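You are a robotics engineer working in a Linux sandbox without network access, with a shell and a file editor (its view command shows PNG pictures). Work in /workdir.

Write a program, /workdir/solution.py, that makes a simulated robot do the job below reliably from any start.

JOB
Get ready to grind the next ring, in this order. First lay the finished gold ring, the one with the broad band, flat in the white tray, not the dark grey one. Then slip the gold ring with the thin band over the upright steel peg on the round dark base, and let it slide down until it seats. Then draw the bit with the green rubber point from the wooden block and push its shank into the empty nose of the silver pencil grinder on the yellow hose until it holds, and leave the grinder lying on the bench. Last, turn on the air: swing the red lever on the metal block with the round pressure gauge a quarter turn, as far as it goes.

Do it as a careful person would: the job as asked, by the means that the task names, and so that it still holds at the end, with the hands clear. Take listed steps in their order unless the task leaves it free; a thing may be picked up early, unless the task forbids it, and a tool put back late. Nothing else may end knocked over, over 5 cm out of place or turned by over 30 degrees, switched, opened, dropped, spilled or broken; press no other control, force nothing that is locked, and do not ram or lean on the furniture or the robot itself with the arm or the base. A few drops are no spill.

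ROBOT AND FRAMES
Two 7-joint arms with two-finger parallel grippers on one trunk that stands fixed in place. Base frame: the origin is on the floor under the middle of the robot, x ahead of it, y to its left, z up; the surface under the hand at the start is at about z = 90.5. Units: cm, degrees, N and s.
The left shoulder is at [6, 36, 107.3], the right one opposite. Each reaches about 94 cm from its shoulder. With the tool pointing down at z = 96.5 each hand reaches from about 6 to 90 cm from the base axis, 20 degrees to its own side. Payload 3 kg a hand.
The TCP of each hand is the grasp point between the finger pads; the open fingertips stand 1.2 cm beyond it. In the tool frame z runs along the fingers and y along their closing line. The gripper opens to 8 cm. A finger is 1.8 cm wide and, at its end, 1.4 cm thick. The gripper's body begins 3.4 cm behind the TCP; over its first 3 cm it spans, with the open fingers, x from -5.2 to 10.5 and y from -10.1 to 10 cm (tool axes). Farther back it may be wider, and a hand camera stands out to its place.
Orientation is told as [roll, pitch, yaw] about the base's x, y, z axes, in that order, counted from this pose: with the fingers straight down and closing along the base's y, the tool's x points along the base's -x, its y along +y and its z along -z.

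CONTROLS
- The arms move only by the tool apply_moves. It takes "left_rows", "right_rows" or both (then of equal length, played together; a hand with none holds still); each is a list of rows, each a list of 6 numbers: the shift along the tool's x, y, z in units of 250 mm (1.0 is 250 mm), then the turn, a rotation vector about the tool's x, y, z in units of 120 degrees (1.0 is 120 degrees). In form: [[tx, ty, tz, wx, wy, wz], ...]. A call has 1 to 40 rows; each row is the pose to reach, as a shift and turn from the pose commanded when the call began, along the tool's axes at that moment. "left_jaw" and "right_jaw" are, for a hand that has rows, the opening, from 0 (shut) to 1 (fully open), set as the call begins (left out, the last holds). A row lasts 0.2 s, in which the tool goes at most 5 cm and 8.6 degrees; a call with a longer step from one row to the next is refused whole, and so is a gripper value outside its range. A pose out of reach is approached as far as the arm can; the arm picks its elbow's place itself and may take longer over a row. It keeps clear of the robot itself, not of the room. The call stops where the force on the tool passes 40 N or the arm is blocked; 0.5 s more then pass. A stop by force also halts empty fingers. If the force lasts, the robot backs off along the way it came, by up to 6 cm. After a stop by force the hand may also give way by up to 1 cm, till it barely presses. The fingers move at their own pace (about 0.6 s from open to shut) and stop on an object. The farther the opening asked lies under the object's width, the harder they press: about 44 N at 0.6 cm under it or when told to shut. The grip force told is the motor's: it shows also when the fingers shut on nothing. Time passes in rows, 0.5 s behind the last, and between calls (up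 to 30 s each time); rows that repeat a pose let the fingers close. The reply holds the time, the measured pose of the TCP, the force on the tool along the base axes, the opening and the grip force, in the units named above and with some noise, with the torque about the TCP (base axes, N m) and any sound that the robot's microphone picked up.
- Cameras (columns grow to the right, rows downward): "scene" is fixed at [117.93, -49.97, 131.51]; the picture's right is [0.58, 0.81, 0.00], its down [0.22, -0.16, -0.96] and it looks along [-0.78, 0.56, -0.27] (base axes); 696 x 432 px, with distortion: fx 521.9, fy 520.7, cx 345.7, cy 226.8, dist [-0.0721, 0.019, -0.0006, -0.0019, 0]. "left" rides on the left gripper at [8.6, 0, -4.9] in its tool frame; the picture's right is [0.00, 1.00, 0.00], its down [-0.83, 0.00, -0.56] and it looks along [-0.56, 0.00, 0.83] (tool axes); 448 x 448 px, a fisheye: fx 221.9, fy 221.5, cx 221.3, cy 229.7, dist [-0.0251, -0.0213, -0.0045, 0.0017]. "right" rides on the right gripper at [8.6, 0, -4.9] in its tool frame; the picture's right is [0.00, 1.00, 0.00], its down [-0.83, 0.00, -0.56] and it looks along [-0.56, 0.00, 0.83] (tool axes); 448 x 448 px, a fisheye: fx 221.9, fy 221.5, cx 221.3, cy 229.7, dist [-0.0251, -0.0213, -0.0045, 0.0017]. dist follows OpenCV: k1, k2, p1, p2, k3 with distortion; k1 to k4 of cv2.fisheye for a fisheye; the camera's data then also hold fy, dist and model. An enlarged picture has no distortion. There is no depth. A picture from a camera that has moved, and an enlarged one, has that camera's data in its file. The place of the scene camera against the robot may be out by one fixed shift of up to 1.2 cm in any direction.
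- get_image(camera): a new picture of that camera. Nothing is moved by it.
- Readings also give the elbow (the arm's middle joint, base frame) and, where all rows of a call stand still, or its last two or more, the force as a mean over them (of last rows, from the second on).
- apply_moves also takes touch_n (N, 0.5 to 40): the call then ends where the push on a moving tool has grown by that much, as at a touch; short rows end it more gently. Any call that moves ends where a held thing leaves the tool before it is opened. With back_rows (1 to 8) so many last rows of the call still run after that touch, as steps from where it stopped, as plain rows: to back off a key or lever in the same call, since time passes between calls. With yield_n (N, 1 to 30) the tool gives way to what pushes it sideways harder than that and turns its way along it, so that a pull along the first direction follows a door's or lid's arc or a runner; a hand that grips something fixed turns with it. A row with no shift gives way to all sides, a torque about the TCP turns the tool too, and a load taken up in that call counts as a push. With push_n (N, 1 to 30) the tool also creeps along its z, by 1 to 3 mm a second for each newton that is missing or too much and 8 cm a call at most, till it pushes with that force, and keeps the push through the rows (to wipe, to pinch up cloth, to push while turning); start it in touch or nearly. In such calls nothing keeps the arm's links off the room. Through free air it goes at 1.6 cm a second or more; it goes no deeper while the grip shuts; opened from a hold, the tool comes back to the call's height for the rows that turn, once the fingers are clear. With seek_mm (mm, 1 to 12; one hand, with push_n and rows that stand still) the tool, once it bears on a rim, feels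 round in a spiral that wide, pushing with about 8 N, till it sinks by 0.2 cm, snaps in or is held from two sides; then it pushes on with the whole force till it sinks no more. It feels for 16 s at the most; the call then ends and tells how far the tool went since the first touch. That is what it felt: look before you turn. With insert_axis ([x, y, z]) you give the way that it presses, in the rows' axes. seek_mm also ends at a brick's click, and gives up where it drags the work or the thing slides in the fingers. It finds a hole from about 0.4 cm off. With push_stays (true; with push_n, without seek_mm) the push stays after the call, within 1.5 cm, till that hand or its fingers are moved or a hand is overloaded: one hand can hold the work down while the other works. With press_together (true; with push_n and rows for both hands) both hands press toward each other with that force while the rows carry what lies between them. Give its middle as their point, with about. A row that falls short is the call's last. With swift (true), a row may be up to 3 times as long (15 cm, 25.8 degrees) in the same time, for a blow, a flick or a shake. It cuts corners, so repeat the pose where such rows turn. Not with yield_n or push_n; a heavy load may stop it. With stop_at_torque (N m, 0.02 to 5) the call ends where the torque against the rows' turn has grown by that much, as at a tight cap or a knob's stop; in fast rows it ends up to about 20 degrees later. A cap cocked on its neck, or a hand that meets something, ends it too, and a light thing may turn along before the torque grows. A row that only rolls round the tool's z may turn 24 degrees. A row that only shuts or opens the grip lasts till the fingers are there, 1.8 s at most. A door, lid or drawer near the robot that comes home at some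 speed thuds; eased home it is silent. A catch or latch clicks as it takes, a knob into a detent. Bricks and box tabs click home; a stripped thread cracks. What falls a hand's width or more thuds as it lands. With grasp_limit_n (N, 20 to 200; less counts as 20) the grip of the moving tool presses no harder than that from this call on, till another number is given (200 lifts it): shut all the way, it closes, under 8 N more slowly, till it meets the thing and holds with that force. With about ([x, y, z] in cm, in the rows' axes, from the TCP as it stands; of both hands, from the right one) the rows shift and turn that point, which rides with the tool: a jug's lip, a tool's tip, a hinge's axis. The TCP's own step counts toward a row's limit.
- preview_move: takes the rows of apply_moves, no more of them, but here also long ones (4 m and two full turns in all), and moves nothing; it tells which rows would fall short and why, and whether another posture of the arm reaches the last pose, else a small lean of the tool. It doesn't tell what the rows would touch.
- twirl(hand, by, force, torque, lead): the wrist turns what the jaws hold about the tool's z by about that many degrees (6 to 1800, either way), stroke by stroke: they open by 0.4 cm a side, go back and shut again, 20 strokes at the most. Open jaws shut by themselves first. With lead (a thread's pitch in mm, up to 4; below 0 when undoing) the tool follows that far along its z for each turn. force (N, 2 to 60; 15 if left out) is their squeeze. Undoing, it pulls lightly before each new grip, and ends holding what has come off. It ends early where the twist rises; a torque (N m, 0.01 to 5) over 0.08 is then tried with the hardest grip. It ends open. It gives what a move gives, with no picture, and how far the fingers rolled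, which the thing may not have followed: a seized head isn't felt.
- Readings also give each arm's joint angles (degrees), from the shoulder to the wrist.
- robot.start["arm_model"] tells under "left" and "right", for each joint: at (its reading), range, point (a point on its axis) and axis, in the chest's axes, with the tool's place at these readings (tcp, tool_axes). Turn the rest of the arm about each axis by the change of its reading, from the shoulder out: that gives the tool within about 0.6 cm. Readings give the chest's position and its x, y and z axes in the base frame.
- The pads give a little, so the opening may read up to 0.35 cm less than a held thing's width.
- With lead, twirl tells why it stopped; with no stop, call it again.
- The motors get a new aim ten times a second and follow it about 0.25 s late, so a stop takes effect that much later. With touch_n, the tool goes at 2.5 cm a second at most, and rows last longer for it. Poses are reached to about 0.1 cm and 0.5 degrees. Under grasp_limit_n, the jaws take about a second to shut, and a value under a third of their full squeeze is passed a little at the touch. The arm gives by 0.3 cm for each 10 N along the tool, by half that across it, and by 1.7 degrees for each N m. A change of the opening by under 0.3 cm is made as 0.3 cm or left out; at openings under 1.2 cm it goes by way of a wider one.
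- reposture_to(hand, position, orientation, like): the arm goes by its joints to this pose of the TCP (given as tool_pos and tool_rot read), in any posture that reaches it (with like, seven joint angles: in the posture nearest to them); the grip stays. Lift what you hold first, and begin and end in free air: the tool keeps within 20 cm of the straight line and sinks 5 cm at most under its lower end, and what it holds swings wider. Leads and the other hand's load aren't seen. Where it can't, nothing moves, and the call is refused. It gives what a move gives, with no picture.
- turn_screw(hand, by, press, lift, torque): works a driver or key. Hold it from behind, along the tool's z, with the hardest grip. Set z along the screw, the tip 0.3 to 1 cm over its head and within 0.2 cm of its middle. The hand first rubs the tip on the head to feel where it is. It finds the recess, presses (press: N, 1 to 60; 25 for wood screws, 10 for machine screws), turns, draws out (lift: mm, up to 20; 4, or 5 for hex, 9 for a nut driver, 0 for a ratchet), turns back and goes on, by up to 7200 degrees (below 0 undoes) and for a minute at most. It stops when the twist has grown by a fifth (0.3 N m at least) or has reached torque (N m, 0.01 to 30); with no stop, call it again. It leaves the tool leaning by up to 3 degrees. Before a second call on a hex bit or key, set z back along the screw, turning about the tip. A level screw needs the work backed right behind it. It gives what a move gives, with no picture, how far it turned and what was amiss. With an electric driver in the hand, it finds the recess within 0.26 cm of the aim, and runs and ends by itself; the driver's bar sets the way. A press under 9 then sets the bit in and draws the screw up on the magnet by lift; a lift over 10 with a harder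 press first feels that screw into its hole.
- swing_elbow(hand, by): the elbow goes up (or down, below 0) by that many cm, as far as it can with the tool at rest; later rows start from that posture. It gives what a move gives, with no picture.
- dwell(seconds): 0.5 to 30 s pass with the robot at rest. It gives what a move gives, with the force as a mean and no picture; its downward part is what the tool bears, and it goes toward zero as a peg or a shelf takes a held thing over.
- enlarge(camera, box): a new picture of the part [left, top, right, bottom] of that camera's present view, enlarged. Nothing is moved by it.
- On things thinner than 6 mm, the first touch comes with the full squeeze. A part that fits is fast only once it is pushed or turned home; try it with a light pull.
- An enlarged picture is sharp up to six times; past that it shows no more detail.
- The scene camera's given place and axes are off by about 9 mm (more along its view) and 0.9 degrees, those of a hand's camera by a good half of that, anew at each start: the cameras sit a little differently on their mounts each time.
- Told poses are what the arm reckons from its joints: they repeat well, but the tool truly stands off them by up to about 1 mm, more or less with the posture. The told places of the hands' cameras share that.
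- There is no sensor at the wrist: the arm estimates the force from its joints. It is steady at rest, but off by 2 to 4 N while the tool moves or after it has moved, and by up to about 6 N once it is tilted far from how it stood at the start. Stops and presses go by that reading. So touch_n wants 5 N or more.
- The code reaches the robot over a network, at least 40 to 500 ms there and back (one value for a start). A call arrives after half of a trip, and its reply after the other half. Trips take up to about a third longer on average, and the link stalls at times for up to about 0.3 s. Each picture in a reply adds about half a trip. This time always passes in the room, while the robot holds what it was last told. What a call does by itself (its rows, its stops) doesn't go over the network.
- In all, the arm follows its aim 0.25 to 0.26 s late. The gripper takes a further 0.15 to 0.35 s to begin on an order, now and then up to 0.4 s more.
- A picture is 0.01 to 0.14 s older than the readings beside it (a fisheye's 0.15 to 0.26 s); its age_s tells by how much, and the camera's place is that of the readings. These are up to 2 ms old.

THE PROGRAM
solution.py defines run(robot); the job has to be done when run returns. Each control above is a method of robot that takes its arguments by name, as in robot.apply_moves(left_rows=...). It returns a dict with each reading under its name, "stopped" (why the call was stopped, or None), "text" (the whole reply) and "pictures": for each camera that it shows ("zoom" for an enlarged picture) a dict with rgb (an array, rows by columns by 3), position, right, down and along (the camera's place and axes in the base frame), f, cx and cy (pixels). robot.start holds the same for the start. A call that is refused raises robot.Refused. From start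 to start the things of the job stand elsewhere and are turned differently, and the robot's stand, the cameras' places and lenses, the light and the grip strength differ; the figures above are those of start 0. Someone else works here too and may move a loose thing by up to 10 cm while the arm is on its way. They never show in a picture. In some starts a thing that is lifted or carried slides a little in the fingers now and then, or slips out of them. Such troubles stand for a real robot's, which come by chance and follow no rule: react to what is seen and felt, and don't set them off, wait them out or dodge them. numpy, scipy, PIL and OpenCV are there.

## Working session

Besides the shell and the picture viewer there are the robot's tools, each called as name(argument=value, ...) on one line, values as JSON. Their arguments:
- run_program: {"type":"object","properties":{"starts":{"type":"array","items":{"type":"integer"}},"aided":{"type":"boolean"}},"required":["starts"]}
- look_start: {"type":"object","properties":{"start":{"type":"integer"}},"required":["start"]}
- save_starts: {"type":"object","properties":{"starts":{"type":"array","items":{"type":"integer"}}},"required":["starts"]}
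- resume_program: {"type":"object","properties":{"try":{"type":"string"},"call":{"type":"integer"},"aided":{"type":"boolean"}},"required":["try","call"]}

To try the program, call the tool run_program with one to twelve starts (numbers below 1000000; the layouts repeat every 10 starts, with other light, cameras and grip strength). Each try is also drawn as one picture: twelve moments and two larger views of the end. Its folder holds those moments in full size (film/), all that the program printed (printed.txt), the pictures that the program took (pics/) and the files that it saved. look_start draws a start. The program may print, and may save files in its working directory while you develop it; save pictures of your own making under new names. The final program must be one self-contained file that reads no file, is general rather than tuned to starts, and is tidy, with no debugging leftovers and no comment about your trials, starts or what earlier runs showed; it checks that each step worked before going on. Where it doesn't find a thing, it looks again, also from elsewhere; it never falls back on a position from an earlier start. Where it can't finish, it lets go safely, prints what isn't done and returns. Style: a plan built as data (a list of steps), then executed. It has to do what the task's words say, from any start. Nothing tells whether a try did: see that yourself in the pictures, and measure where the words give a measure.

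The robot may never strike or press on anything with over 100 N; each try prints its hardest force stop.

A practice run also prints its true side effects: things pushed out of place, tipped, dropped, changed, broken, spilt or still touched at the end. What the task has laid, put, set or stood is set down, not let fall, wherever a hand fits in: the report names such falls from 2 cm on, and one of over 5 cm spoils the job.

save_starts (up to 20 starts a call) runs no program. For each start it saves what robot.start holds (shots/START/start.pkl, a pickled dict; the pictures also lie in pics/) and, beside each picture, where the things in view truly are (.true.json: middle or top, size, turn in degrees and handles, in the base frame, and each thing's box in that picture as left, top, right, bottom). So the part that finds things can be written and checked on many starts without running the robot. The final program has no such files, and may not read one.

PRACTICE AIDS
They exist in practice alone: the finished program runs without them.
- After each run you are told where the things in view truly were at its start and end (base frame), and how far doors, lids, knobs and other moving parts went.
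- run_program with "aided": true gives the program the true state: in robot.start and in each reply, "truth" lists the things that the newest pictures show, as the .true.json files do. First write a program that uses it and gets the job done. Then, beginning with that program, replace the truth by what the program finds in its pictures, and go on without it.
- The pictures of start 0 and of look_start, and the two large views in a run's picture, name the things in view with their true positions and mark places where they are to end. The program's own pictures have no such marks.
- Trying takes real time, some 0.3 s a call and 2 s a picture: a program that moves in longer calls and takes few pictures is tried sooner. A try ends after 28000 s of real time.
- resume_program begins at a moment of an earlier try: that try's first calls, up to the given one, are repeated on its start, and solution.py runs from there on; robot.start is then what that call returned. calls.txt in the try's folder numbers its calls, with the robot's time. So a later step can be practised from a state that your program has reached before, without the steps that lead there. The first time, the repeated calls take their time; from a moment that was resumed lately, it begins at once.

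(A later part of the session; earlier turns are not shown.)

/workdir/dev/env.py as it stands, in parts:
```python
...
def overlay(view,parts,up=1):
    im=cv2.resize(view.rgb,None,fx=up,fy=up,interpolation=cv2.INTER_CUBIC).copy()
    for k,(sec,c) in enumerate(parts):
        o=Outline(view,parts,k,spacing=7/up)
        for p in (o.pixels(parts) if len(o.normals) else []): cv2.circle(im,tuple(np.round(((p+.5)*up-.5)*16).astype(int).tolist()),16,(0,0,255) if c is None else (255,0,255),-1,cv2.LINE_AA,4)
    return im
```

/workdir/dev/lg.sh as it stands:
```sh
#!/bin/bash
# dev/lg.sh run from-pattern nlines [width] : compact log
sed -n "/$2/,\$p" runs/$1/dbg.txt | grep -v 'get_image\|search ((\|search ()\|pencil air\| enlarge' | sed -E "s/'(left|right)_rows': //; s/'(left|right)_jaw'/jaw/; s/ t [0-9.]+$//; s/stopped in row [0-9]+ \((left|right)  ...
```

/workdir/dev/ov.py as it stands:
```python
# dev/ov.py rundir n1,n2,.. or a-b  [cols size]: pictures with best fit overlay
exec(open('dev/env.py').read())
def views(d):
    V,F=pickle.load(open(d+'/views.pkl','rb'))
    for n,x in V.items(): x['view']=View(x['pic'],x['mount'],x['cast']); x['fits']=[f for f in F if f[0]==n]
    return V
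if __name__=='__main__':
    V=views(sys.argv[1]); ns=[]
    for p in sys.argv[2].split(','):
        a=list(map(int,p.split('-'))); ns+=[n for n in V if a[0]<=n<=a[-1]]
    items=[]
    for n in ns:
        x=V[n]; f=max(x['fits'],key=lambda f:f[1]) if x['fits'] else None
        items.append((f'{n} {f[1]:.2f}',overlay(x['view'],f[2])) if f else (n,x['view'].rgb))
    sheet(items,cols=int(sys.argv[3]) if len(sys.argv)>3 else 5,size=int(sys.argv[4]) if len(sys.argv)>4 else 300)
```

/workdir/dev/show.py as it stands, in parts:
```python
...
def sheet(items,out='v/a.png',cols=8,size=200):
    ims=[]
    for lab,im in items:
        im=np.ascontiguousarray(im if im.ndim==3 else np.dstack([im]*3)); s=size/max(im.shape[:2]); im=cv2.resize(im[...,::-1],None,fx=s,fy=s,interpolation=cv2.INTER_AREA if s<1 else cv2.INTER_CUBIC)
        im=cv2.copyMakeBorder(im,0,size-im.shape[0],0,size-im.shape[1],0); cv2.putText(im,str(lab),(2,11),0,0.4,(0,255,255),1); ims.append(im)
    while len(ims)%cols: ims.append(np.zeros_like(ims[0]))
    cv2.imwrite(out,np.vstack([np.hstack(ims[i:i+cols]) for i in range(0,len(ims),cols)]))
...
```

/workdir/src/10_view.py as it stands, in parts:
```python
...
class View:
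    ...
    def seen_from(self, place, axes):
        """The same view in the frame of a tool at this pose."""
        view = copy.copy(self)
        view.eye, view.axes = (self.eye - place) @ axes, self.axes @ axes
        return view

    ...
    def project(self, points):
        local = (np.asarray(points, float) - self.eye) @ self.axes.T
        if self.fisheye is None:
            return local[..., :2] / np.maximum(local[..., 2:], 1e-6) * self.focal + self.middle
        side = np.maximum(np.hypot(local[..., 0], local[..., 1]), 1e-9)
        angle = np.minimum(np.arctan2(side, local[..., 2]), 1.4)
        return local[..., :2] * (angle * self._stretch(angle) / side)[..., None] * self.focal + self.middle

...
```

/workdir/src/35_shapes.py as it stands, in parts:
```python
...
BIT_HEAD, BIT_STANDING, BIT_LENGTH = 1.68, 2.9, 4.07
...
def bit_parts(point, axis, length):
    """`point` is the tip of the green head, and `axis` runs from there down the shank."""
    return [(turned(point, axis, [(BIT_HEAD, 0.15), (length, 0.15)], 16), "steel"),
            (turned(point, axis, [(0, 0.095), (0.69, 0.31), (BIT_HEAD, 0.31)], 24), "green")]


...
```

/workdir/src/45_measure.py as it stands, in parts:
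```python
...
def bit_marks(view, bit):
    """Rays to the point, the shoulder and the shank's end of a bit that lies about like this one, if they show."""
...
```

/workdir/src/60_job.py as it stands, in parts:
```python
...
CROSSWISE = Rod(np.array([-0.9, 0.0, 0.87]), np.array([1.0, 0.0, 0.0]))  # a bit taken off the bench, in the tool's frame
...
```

```bash
cd /workdir && cat > dev/t_cross.py <<'E'
exec(open('dev/ov.py').read().split("if __name__")[0])
import re
def cross_views(pattern):
    out=[]
    for d in sorted(glob.glob(pattern)):
        L=open(d+'/dbg.txt').read().split('\n'); V=views(d)
        for i,l in enumerate(L):
            if 'measure_held_bit' in l:
                n=[int(x.split()[0]) for x in L[max(i-12,0):i] if ' enlarge' in x][-1]; x=V[n]
                c,t=x['truth']['green rubber point']
                if abs(x['axes'][0,0])>0.9: out.append((d[-2:]+f' {n}',x['view'].seen_from(x['place'],x['axes']),(np.array(c)-x['place'])@x['axes'],l.split('bit')[-1]))
    return out
if __name__=='__main__':
    C=cross_views('runs/030*'); print(len(C)); items=[]
    for tag,v,c,l in C[::4][:15]:
        im=overlay(v,bit_parts(c-[2.03,0,0],np.array([1.,0,0]),BIT_LENGTH)); r=bit_marks(v,CROSSWISE)
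        if r is not None:
            for p in v.project(v.eye+r*8): cv2.circle(im,tuple(np.round(p).astype(int).tolist()),4,(255,255,0),1)
        items.append((tag,im)); print(tag,c,l)
    sheet(items,cols=5,size=320)
E
python3 dev/t_cross.py
```

```text
43
56 108 [ 1.34 -0.1   1.37]  ([-0.08  0.08  0.88] [ 0.99  0.   -0.12])
56 128 [ 1.29 -0.08  1.41]  None
57 156 [ 1.17 -0.01  0.92]  None
57 178 [0.52 0.01 1.44]  None
57 211 [ 0.51 -0.02  1.59]  None
57 370 [1.13 0.04 1.08]  None
57 450 [ 1.19 -0.    1.06]  ([-0.54 -0.2   0.9 ] [ 1.    0.   -0.09])
58 110 [ 1.21 -0.01  1.01]  ([-0.71 -0.26  0.89] [ 1.    0.   -0.05])
58 127 [ 1.24 -0.04  1.02]  None
58 158 [1.2  0.06 1.2 ]  None
58 192 [1.26 0.01 1.17]  None
```

View /workdir/v/a.png

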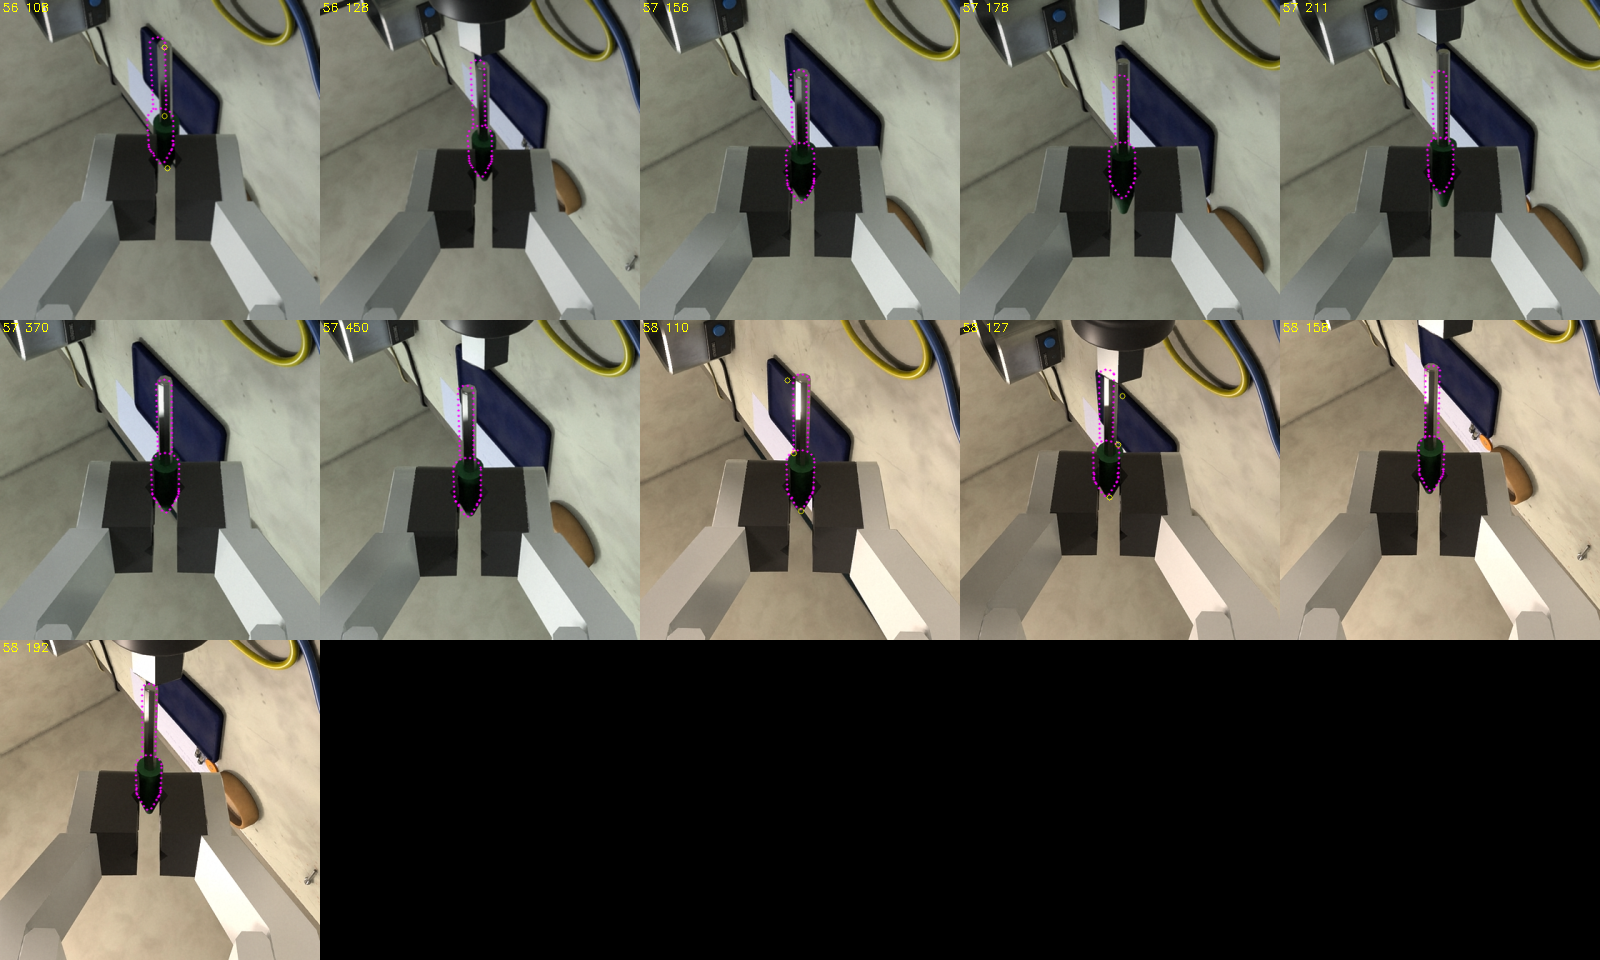

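```bash
cd /workdir && for r in 027_start54 028_start54 028_start58 028_start60 028_start62 030_start56 030_start57 030_start58; do echo "== $r $(grep -m1 fit_mount runs/$r/dbg.txt | awk '{print $NF}')"; dev/lg.sh $r 'enlarge' 3000 140 | grep -B1 -A1 "L {3 jaw: 0.0}" | grep -v '^--' | sed -E 's/\[-?[0-9.]+ -?[0-9.]+ -?[0-9.]+\] F/F/' | tail -n +4 | head -15; done | cut -c1-110; dev/lg.sh 030_start58 'held thing left' 70 140 | grep -v 'measure_\|green_spot' | tail -n +14 | head -40
```

```text
== 027_start54 90.46)
92 L {'touch_n': 5.0 19} [79.17 0.5 92.06] F[0.0 -0.4 2.1] w1.6 TOUCH
93 L {3 jaw: 0.0} [79.18 0.52 92.05] F[1.7 0.0 3.5] w0.18   T [78.6 2.3 90.8] 90
94 L {7} [79.15 0.48 102.66] F[1.6 0.8 -0.2] w0.18   T [78.6 2.3 101.4] 90
111 L {'touch_n': 5.0 20} [50.88 5.92 91.73] F[1.1 -0.3 1.9] w1.57 TOUCH
112 L {3 jaw: 0.0} [50.88 5.92 91.73] F[1.2 -0.3 1.6] w0.51   T [50.9 7.1 90.9] 90
113 L {8} [50.89 5.97 104.75] F[1.3 0.2 -0.2] w0.51   T [50.9 7.2 103.9] 90
133 L {'touch_n': 5.0 19} [37.17 32.05 91.72] F[-0.2 -0.3 -0.8] w1.6 TOUCH
134 L {3 jaw: 0.0} [37.17 32.05 91.72] F[0.9 -0.1 -1.3] w0.51   T [36.8 32.3 90.2] 0
135 L {7} [37.2 32.05 102.82] F[1.2 -1.2 -0.8] w0.51   T [36.8 32.3 101.3] 0
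151 L {'touch_n': 5.0 19} [53.86 25.18 91.73] F[1.7 0.8 0.4] w1.63 TOUCH
152 L {3 jaw: 0.0} [53.87 25.18 91.73] F[1.5 0.8 1.2] w0.51   T [53.3 24.0 90.9] 90
153 L {8} [53.86 25.12 104.79] F[0.4 -1.7 -1.2] w0.0 stopped in row 8 (left hand): the held thing left the too
175 L {'touch_n': 5.0 20} [53.75 23.1 91.71] F[0.9 -0.8 0.2] w1.6 TOUCH
176 L {3 jaw: 0.0} [53.75 23.09 91.71] F[1.1 -0.9 0.2] w0.51   T [54.2 24.0 91.0] 90
177 L {7} [53.71 23.12 101.61] F[-0.2 -0.6 -0.9] w0.0 stopped in row 6 (left hand): the held thing left the to
== 028_start54 90.46)
94 L {'touch_n': 5.0 19} [74.77 8.11 91.77] F[1.6 -0.5 0.5] w1.63 TOUCH
95 L {3 jaw: 0.0} [74.77 8.11 91.77] F[0.9 -0.8 0.5] w0.18   T [74.0 9.3 90.8] 89
96 L {7} [74.74 8.1 102.71] F[1.8 -0.4 0.2] w0.18   T [74.0 9.3 101.8] 89
119 L {'touch_n': 5.0 20} [66.22 11.89 91.75] F[0.2 0.6 1.0] w1.6 TOUCH
120 L {3 jaw: 0.0} [66.22 11.88 91.75] F[0.2 0.3 0.6] w0.51  
121 L {7} [66.19 11.91 102.77] F[1.6 -0.8 0.2] w0.51   T [67.0 11.4 101.8] 90
134 L {'touch_n': 5.0 20} [51.36 7.82 91.75] F[0.4 -1.0 0.8] w1.62 TOUCH
135 L {3 jaw: 0.0} [51.36 7.82 91.75] F[0.9 -1.2 -0.4] w0.51   T [51.4 9.0 90.9] 90
136 L {8} [51.37 7.88 104.76] F[0.3 -0.9 -0.7] w0.51   T [51.4 9.1 104.0] 90
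185 L {'touch_n': 5.0 19} [41.38 54.1 91.72] F[1.4 0.1 1.0] w1.6 TOUCH
186 L {3 jaw: 0.0} [41.38 54.1 91.72] F[0.9 -0.3 0.9] w0.51   T [42.0 54.9 90.9] 89
187 L {7} [41.4 54.07 102.71] F[1.0 0.3 0.0] w0.51   T [42.0 54.9 101.9] 89
200 L {'touch_n': 5.0 20} [52.63 25.84 91.72] F[0.2 0.2 1.8] w1.62 TOUCH
201 L {3 jaw: 0.0} [52.63 25.84 91.72] F[0.4 -0.5 1.0] w0.51   T [52.6 27.0 90.8] 90
202 L {8} [52.67 25.85 104.75] F[0.3 -0.2 0.2] w0.51   T [52.7 27.0 103.9] 90
== 028_start58 90.53)
89 L {'touch_n': 5.0 20} [70.07 12.65 91.93] F[0.8 -0.2 1.0] w1.55 TOUCH
90 L {3 jaw: 0.0} [70.02 12.64 91.94] F[0.7 0.5 2.4] w0.52   T [69.9 11.4 91.0] 90
91 L {8} [70.06 12.63 104.73] F[0.6 -0.3 -1.8] w0.52   T [69.9 11.4 103.8] 90
== 028_start60 90.57)
86 L {'touch_n': 5.0 22} [67.02 9.1 91.71] F[-0.7 1.4 0.4] w1.65 TOUCH
87 L {3 jaw: 0.0} [67.02 9.11 91.71] F[-0.5 1.8 0.0] w0.52   T [66.9 7.8 91.0] 91
88 L {8} [67.01 9.08 104.9] F[0.0 -0.3 0.6] w0.52   T [66.9 7.8 104.1] 91
== 028_start62 90.40)
101 L {'touch_n': 5.0 20} [70.66 3.54 91.63] F[-0.7 0.3 0.4] w4.83 TOUCH
102 L {3 jaw: 0.0} [70.66 3.53 91.63] F[-1.2 0.1 0.3] w3.98   T [70.7 3.4 90.8] 89
103 L {7} [70.67 3.53 102.71] F[0.0 -1.1 0.1] w3.98   T [70.7 3.4 101.9] 89
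116 L {'touch_n': 5.0 20} [58.08 13.91 91.66] F[-0.4 -0.1 1.6] w1.58 TOUCH
117 L {3 jaw: 0.0} [58.08 13.91 91.66] F[-0.7 -0.1 1.7] w0.51   T [58.1 14.9 90.9] 90
118 L {8} [58.11 13.9 104.7] F[0.4 0.1 0.6] w0.51   T [58.1 14.9 103.9] 90
== 030_start56 90.48)
87 L {'touch_n': 5.0 19} [74.53 17.62 91.77] F[-1.1 -0.3 0.7] w1.61 TOUCH
88 L {3 jaw: 0.0} [74.51 17.61 91.76] F[-1.1 -0.3 0.7] w0.49   T [73.8 16.6 90.9] 90
89 L {8} [74.45 17.64 104.77] F[-1.0 0.7 -1.0] w0.49   T [73.7 16.6 103.8] 89
== 030_start57 90.40)
105 L {'touch_n': 5.0 19} [61.68 7.84 91.7] F[0.0 -0.2 1.4] w4.84 TOUCH
106 L {3 jaw: 0.0} [61.68 7.83 91.7] F[0.0 -0.4 1.2] w4.0   T [61.7 7.9 90.8] 89
107 L {7} [61.7 7.9 102.69] F[-0.7 -1.5 -0.5] w4.0   T [61.7 7.9 101.8] 89
120 L {'touch_n': 5.0 20} [45.95 6.94 91.72] F[-0.1 -0.2 2.3] w1.58 TOUCH
121 L {3 jaw: 0.0} [45.95 6.94 91.72] F[-0.3 -0.2 1.8] w0.53   T [45.9 8.1 90.9] 90
122 L {8} [45.94 6.86 104.68] F[0.2 0.4 -0.9] w0.53   T [45.9 8.0 103.9] 90
280 L {'touch_n': 5.0 20} [38.94 32.22 91.95] F[-0.7 0.4 1.2] w1.61 TOUCH
281 L {3 jaw: 0.0} [38.95 32.22 91.95] F[-0.6 0.3 0.5] w0.53   T [37.5 31.8 90.9] 90
282 L {7} [38.87 32.23 102.71] F[-2.2 0.9 -1.5] w0.53   T [37.4 31.8 101.6] 90
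295 L {'touch_n': 5.0 19} [45.8 8.05 91.75] F[-1.2 -0.2 0.4] w1.64 TOUCH
296 L {3 jaw: 0.0} [45.8 8.05 91.75] F[-1.2 -0.3 0.1] w0.5   T [45.8 6.9 90.9] 90
297 L {8} [45.85 8.05 104.68] F[-1.3 -0.3 -0.6] w0.5   T [45.8 6.9 103.9] 90
330 L {'touch_n': 5.0 19} [50.12 -2.09 91.73] F[-1.2 2.2 1.2] w1.61 TOUCH
331 L {3 jaw: 0.0} [50.13 -2.09 91.73] F[-1.2 2.2 1.0] w0.15   T [49.3 -3.1 90.8] 89
332 L {7} [50.15 -2.06 102.7] F[-0.6 1.0 -1.7] w0.15   T [49.4 -3.1 101.8] 89
== 030_start58 90.55)
89 L {'touch_n': 5.0 19} [61.6 8.28 91.76] F[1.3 -0.1 0.9] w1.55 TOUCH
90 L {3 jaw: 0.0} [61.6 8.29 91.76] F[1.4 -0.3 0.9] w0.52   T [60.8 7.3 90.9] 90
91 L {8} [61.57 8.27 104.86] F[0.0 -0.2 -1.4] w0.52   T [60.8 7.3 104.0] 90
221 R {11} [41.95 -41.93 122.03] [0.1 -0.3 0.0] F[0.8 -1.0 -0.1] w2.3  
222 L {5} [39.95 40.99 117.02] [0.0 9.7 -0.2] F[0.9 -0.9 -0.8] w0.0  
224 L {7} [40.12 16.95 116.93] [0.1 10.4 0.5] F[0.4 0.1 -0.5] w0.0  
226 L {7} [39.94 -4.95 117.02] [0.0 9.8 -0.4] F[0.4 0.0 -1.1] w0.0  
228 L {8} [63.96 5.13 116.93] [0.2 -4.6 0.0] F[-0.1 0.0 -1.1] w0.0  
230 L {9} [59.9 32.97 116.9] [-0.2 -5.2 0.1] F[1.2 -0.8 -0.7] w0.0  
232 L {14 jaw: 0.31} [63.21 -15.69 103.1] [0.1 -15.2 -77.2] F[0.9 -0.5 -0.1] w2.51  
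234 L {11 jaw: 0.31} [63.16 -15.68 103.0] [-0.1 -14.9 -7.1] F[1.2 -0.4 -1.9] w2.51  
236 L {11 jaw: 0.31} [64.92 -19.11 103.1] [0.3 -14.9 -77.2] F[0.5 -0.6 -0.2] w2.51  
238 L {11 jaw: 0.31} [64.95 -19.16 103.09] [-0.1 -14.7 -7.0] F[0.4 -1.0 -0.8] w2.51  
240 L {22 jaw: 0.2} [65.18 -19.47 102.94] [12.0 -8.0 -34.7] F[0.3 -1.7 -0.8] w1.6  
241 L {'touch_n': 8.0 19} [65.78 -19.84 99.71] [12.0 -8.2 -34.7] F[0.9 -0.8 0.0] w1.6  
242 L {'touch_n': 8.0 19} [67.07 -21.17 97.67] [10.8 -10.9 -40.9] F[-7.6 8.5 5.6] w1.6 TOUCH
243 L {4} [66.35 -20.3 97.84] [11.5 -8.9 -36.5] F[0.2 0.1 -0.8] w1.6  
!!! the left hand can't reach [ 67. -21. 103.]
244 L {4} [66.2 -20.16 99.5] [11.6 -9.0 -36.5] F[0.7 -0.6 -0.8] w1.6  
!!! the left hand can't reach [ 66. -20. 103.]
245 L {3} [66.05 -20.01 101.17] [11.5 -9.2 -36.5] F[0.0 -1.5 -1.6] w1.6  
!!! the left hand can't reach [ 66. -20. 103.]
246 L {2} [65.83 -19.89 102.82] [11.5 -9.3 -36.6] F[1.3 -1.7 -0.6] w1.6  
247 L {4} [65.83 -19.88 102.82] [11.5 -9.3 -36.6] F[1.2 -1.7 -0.4] w1.6  
248 L {16} [52.1 34.09 111.82] [-0.1 0.2 -0.2] F[0.6 -1.0 -1.3] w1.6  
249 L {5} [44.01 44.01 115.96] [-0.2 9.7 0.1] F[0.0 0.4 -1.1] w1.6  
251 L {8} [43.96 19.96 115.93] [0.2 10.3 0.2] F[1.4 0.0 -0.8] w1.6  
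253 L {7} [43.94 -1.99 116.02] [-0.1 9.7 -0.2] F[0.5 0.6 -1.1] w1.6  
255 L {8} [68.05 7.98 115.92] [0.0 -4.7 0.2] F[0.1 -0.2 -1.3] w1.6  
257 L {9} [64.06 36.04 116.03] [0.1 -5.0 -0.1] F[1.4 -1.7 -0.6] w1.6  
259 L {15 jaw: 0.31} [63.51 -15.24 103.19] [0.3 -15.2 -76.9] F[1.9 -0.5 0.3] w2.51  
261 L {11 jaw: 0.31} [63.64 -15.19 103.01] [0.0 -14.7 -6.6] F[1.3 -0.2 -0.9] w2.51  
263 L {11 jaw: 0.31} [64.9 -18.98 103.05] [0.3 -15.0 -76.6] F[0.4 -1.5 -1.1] w2.51  
265 L {11 jaw: 0.31} [64.76 -19.02 103.04] [-0.1 -14.7 -6.7] F[0.3 -1.6 -1.3] w2.51  
267 L {22 jaw: 0.2} [65.16 -19.38 103.01] [12.8 -7.4 -36.5] F[-0.2 -1.3 -1.7] w1.6  
268 L {'touch_n': 8.0 19} [65.58 -19.76 100.18] [12.7 -7.5 -36.5] F[1.8 -0.6 -0.8] w1.6  
269 L {'touch_n': 8.0 20} [66.28 -20.39 98.08] [12.3 -8.7 -41.3] F[-0.3 0.4 -2.0] w1.6 TOUCH
270 L {4} [66.06 -20.08 100.3] [12.2 -8.1 -40.2] F[1.0 0.0 -1.4] w1.6  
!!! the left hand can't reach [ 66. -20. 103.]
271 L {3} [65.92 -19.91 101.53] [12.1 -8.2 -40.1] F[-0.3 -0.4 -0.4] w1.6  
272 L {2} [65.76 -19.79 102.94] [12.2 -8.3 -40.2] F[0.1 0.3 -1.0] w1.6  
273 L {20} [65.48 -17.83 103.32] [11.6 -7.8 -38.9] F[-0.1 -2.0 -1.1] w1.6  
!!! the left hand can't reach [ 48.  50. 114.]
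```

```bash
cd /workdir && dev/lg.sh 030_start58 '^272 L' 20 240; echo; dev/lg.sh 030_start57 '^DROP' 2000 150 | grep -B9 -A1 "didn't snap\|check failed" | grep -v measure_ | cut -c1-150 | head -48
```

```text
272 L {2} [65.76 -19.79 102.94] [12.2 -8.3 -40.2] F[0.1 0.3 -1.0] w1.6  
273 L {20} [65.48 -17.83 103.32] [11.6 -7.8 -38.9] F[-0.1 -2.0 -1.1] w1.6  
!!! the left hand can't reach [ 48.  50. 114.]
274 L {18} [65.44 -17.71 103.4] [11.4 -7.5 -38.5] F[1.2 -0.9 -0.3] w1.6  
!!! the left hand can't reach [ 40.  41. 117.]
275 L {4} [64.1 -18.17 109.21] [11.4 -7.5 -38.5] F[0.6 -0.9 -1.5] w1.6  
276 L {15} [63.9 -16.75 109.28] [11.1 -7.2 -37.5] F[0.5 -1.1 -2.0] w1.6  
!!! the left hand can't reach [ 52.  34. 112.]
277 L {4} [62.58 -17.14 114.36] [11.1 -7.0 -37.4] F[1.1 -0.2 -0.1] w1.6  
278 L {15} [52.01 34.01 111.97] [-0.1 0.1 -0.1] F[0.8 -0.5 -0.5] w1.6  

157 L {2} [64.2 -0.47 106.87] [-55.2 -1.5 0.4] F[0.4 -1.4 -0.2] w0.53   T [63.1 -1.2 106.3] 88 T [63.1 -1.3 106.3] 88
160 L {2} [63.76 -0.47 106.88] [-54.8 -2.2 -0.1] F[0.3 -2.1 -0.7] w0.53   T [62.7 -1.2 106.3] 87
161 L {2} [63.76 -0.5 106.76] [-55.3 -2.0 -0.1] F[-0.5 -2.1 -0.2] w0.53   T [62.7 -1.2 106.2] 87
162 L {2} [63.81 -0.38 106.88] [-55.3 -2.0 -0.1] F[-0.7 -2.0 -0.5] w0.53   T [62.7 -1.1 106.3] 87
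163 L {'touch_n': 6.0 16} [62.93 -0.31 106.81] [-55.3 -2.0 0.0] F[1.5 -1.7 -1.3] w0.53 TOUCH T [61.8 -1.1 106.3] 87
   DEPTH 0.21
164 L {'touch_n': 20 26} [60.47 -0.3 106.75] [-55.4 -2.2 0.1] F[5.8 -2.9 -0.9] w0.53   T [59.9 -1.2 106.1] 80
!!! the bit didn't snap in
165 L {4} [63.31 -0.36 106.78] [-55.3 -2.0 -0.1] F[0.3 0.1 0.8] w0.53   T [62.8 -1.3 106.1] 80
--
380 L {3} [63.86 -0.47 106.87] [-55.1 -1.2 -0.2] F[1.7 0.3 -0.7] w0.53   T [62.8 -1.4 106.2] 88
381 L {'touch_n': 6.0 16} [62.14 -0.44 106.82] [-55.1 -1.2 -0.2] F[2.1 -1.1 -0.9] w0.53   T [61.0 -1.3 106.2] 88
382 L {5} [64.25 -0.51 106.8] [-55.0 -1.2 -0.2] F[-0.1 -0.2 -0.4] w0.53   T [63.1 -1.4 106.1] 88
383 L {3} [63.88 -0.18 107.35] [-55.2 -1.7 -0.6] F[-0.4 -0.2 -0.5] w0.53   T [62.8 -1.0 106.7] 87
384 L {2} [63.8 -0.15 107.35] [-55.1 -1.2 -0.1] F[0.3 -0.2 -0.4] w0.53   T [62.7 -1.0 106.7] 88
385 L {2} [63.91 -0.18 107.33] [-55.6 -1.1 -0.6] F[0.4 -0.2 0.5] w0.53   T [62.8 -1.0 106.7] 88
386 L {'touch_n': 6.0 16} [62.85 -0.07 107.28] [-55.5 -1.1 -0.6] F[2.6 -0.9 -0.2] w0.53 TOUCH T [61.7 -1.0 106.7] 88
   DEPTH 0.39
387 L {'touch_n': 20 26} [60.78 0.38 107.53] [-55.7 -1.5 0.3] F[13.3 2.8 5.5] w0.53   T [60.7 -0.8 106.7] 71
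!!! the bit didn't snap in
388 L {4} [63.23 -0.22 107.2] [-55.5 -1.1 -0.6] F[-0.1 0.4 0.2] w0.53   T [63.1 -1.4 106.4] 73
--
463 L {3} [64.03 -0.18 107.21] [-55.1 -3.7 1.9] F[1.1 -1.1 -0.8] w0.53   T [62.9 -1.0 106.5] 86
464 L {'touch_n': 6.0 16} [62.61 0.06 107.24] [-55.2 -3.8 2.2] F[1.1 -1.7 -0.6] w0.53 TOUCH T [61.5 -0.8 106.6] 86
   DEPTH 0.71
465 L {'touch_n': 20 26} [60.69 0.54 107.31] [-55.3 -4.3 3.2] F[20.0 0.0 -1.7] w0.53  snap T [60.0 -0.4 106.6] 83
466 L {5} [61.51 0.09 107.33] [-55.2 -3.7 2.1] F[-0.3 0.2 0.2] w0.53   T [60.8 -0.8 106.6] 84
467 L {3 jaw: 0.23} [61.5 0.08 107.2] [-55.2 -3.7 2.1] F[-0.9 -0.3 -0.8] w1.83   T [60.8 -0.9 106.6] 87
468 L {4} [64.45 -0.05 107.19] [-55.2 -3.7 2.1] F[-1.3 -0.2 0.0] w1.83  
    bare_shank 1.72
!!! the check failed
470 L {4} [64.07 4.9 110.71] [-55.2 -3.7 2.2] F[0.0 0.0 -1.5] w1.83  
```

```bash
cd /workdir && grep -n 'T green' runs/030_start56/dbg.txt | tail -4; grep -n 'force on the tool\|passed\|40' runs/030_start58/dbg.txt | grep -v 'changed' | grep 'stopped' | cut -c1-260; grep -c 'search ((' runs/030_start56/dbg.txt;  sed -n '/^137 /,$p' runs/030_start56/dbg.txt | grep -n 'search\|get_image\|green' | head -30 | cut -c1-120
```

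```text
198:      T green rubber point [66.5, -1.6, 105.9] 84
200:      T green rubber point [68.6, -1.7, 106.0] 84
202:      T green rubber point [68.3, -1.4, 106.4] 84
204:      T green rubber point [79.8, -25.1, 91.9] 86
383:218 R {'right_rows': 3, 'right_jaw': 0.35} [58.52, -10.31, 91.81] [0.0, 3.5, -2.2] F[-0.8, -0.8, 0.2] w2.31 stopped in row 1 (right hand): the force on the tool passed its limit at 40 N (the readings are from after the stop); the commanded pose is now the 
8
14:146 get_image {'camera': 'left'}
16:148 get_image {'camera': 'left'}
18:150 get_image {'camera': 'left'}
20:152 get_image {'camera': 'left'}
22:154 get_image {'camera': 'left'}
23:    search ()
24:    search ()
25:    search ()
26:    search ()
28:156 get_image {'camera': 'left'}
30:158 get_image {'camera': 'left'}
32:160 get_image {'camera': 'left'}
34:162 get_image {'camera': 'left'}
36:164 get_image {'camera': 'left'}
37:    search ()
38:    search ()
39:    search ()
40:    search ()
42:166 get_image {'camera': 'left'}
44:168 get_image {'camera': 'left'}
46:170 get_image {'camera': 'left'}
48:172 get_image {'camera': 'left'}
50:174 get_image {'camera': 'left'}
51:    search ()
52:    search ()
53:    search ()
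54:    search ()
55:!!! the green bit can't be found
57:176 get_image {'camera': 'left'}
59:178 get_image {'camera': 'left'}
```

```bash
cd /workdir && grep -B14 -A4 '^218 R' runs/030_start58/dbg.txt | cut -c1-170
```

```text
!!! the left hand stopped: stopped in row 4 (left hand): the held thing left the tool; the commanded pose is now the measured one
   DEPTH 0.00
212 L {'left_rows': 4} [66.49, -6.18, 106.89] [-55.8, -8.4, 6.1] F[2.9, -2.7, -0.3] w0.0  thud t 325.3
      T green rubber point [66.2, -21.7, 90.8] 90
213 L {'left_rows': 4} [65.55, -1.35, 110.28] [-55.8, -8.4, 6.1] F[1.8, -1.6, 0.4] w0.0   t 326.8
      T pencil air grinder [52.2, -5.6, 106.2] 88
214 L {'left_rows': 11} [51.93, 34.01, 112.02] [-0.1, -0.2, 0.0] F[1.0, -0.2, 1.0] w0.0   t 329.8
      T pencil air grinder [52.2, -5.7, 106.2] 88
215 R {'right_rows': 13} [58.58, -10.34, 102.74] [-0.1, 3.7, -2.1] F[-0.7, -1.9, -0.7] w1.48   t 333.2
      T pencil air grinder [57.7, -10.3, 102.4] 91
216 R {'touch_n': 8.0, 'right_rows': 27} [58.5, -10.31, 92.53] [0.0, 3.7, -2.1] F[0.9, 0.1, 2.1] w1.48   t 339.4
      T pencil air grinder [57.6, -10.3, 92.2] 91
217 R {'touch_n': 5.0, 'right_rows': 19} [58.55, -10.31, 91.86] [0.0, 3.6, -2.2] F[-0.4, 0.0, 1.4] w1.48 stopped in row 13 (right hand): the force on the tool changed by 
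      T pencil air grinder [57.7, -10.3, 91.5] 90
218 R {'right_rows': 3, 'right_jaw': 0.35} [58.52, -10.31, 91.81] [0.0, 3.5, -2.2] F[-0.8, -0.8, 0.2] w2.31 stopped in row 1 (right hand): the force on the tool passed it
      T pencil air grinder [57.7, -10.2, 91.5] 88
219 R {'right_rows': 7} [58.52, -10.31, 102.81] [0.0, 3.4, -2.2] F[-0.3, 0.7, 0.0] w2.3   t 346.0
220 R {'right_rows': 4} [58.85, -10.32, 108.75] [0.0, 3.5, -2.2] F[-0.1, -0.8, 1.0] w2.3   t 347.6
221 R {'right_rows': 11} [41.95, -41.93, 122.03] [0.1, -0.3, 0.0] F[0.8, -1.0, -0.1] w2.3   t 350.5
```

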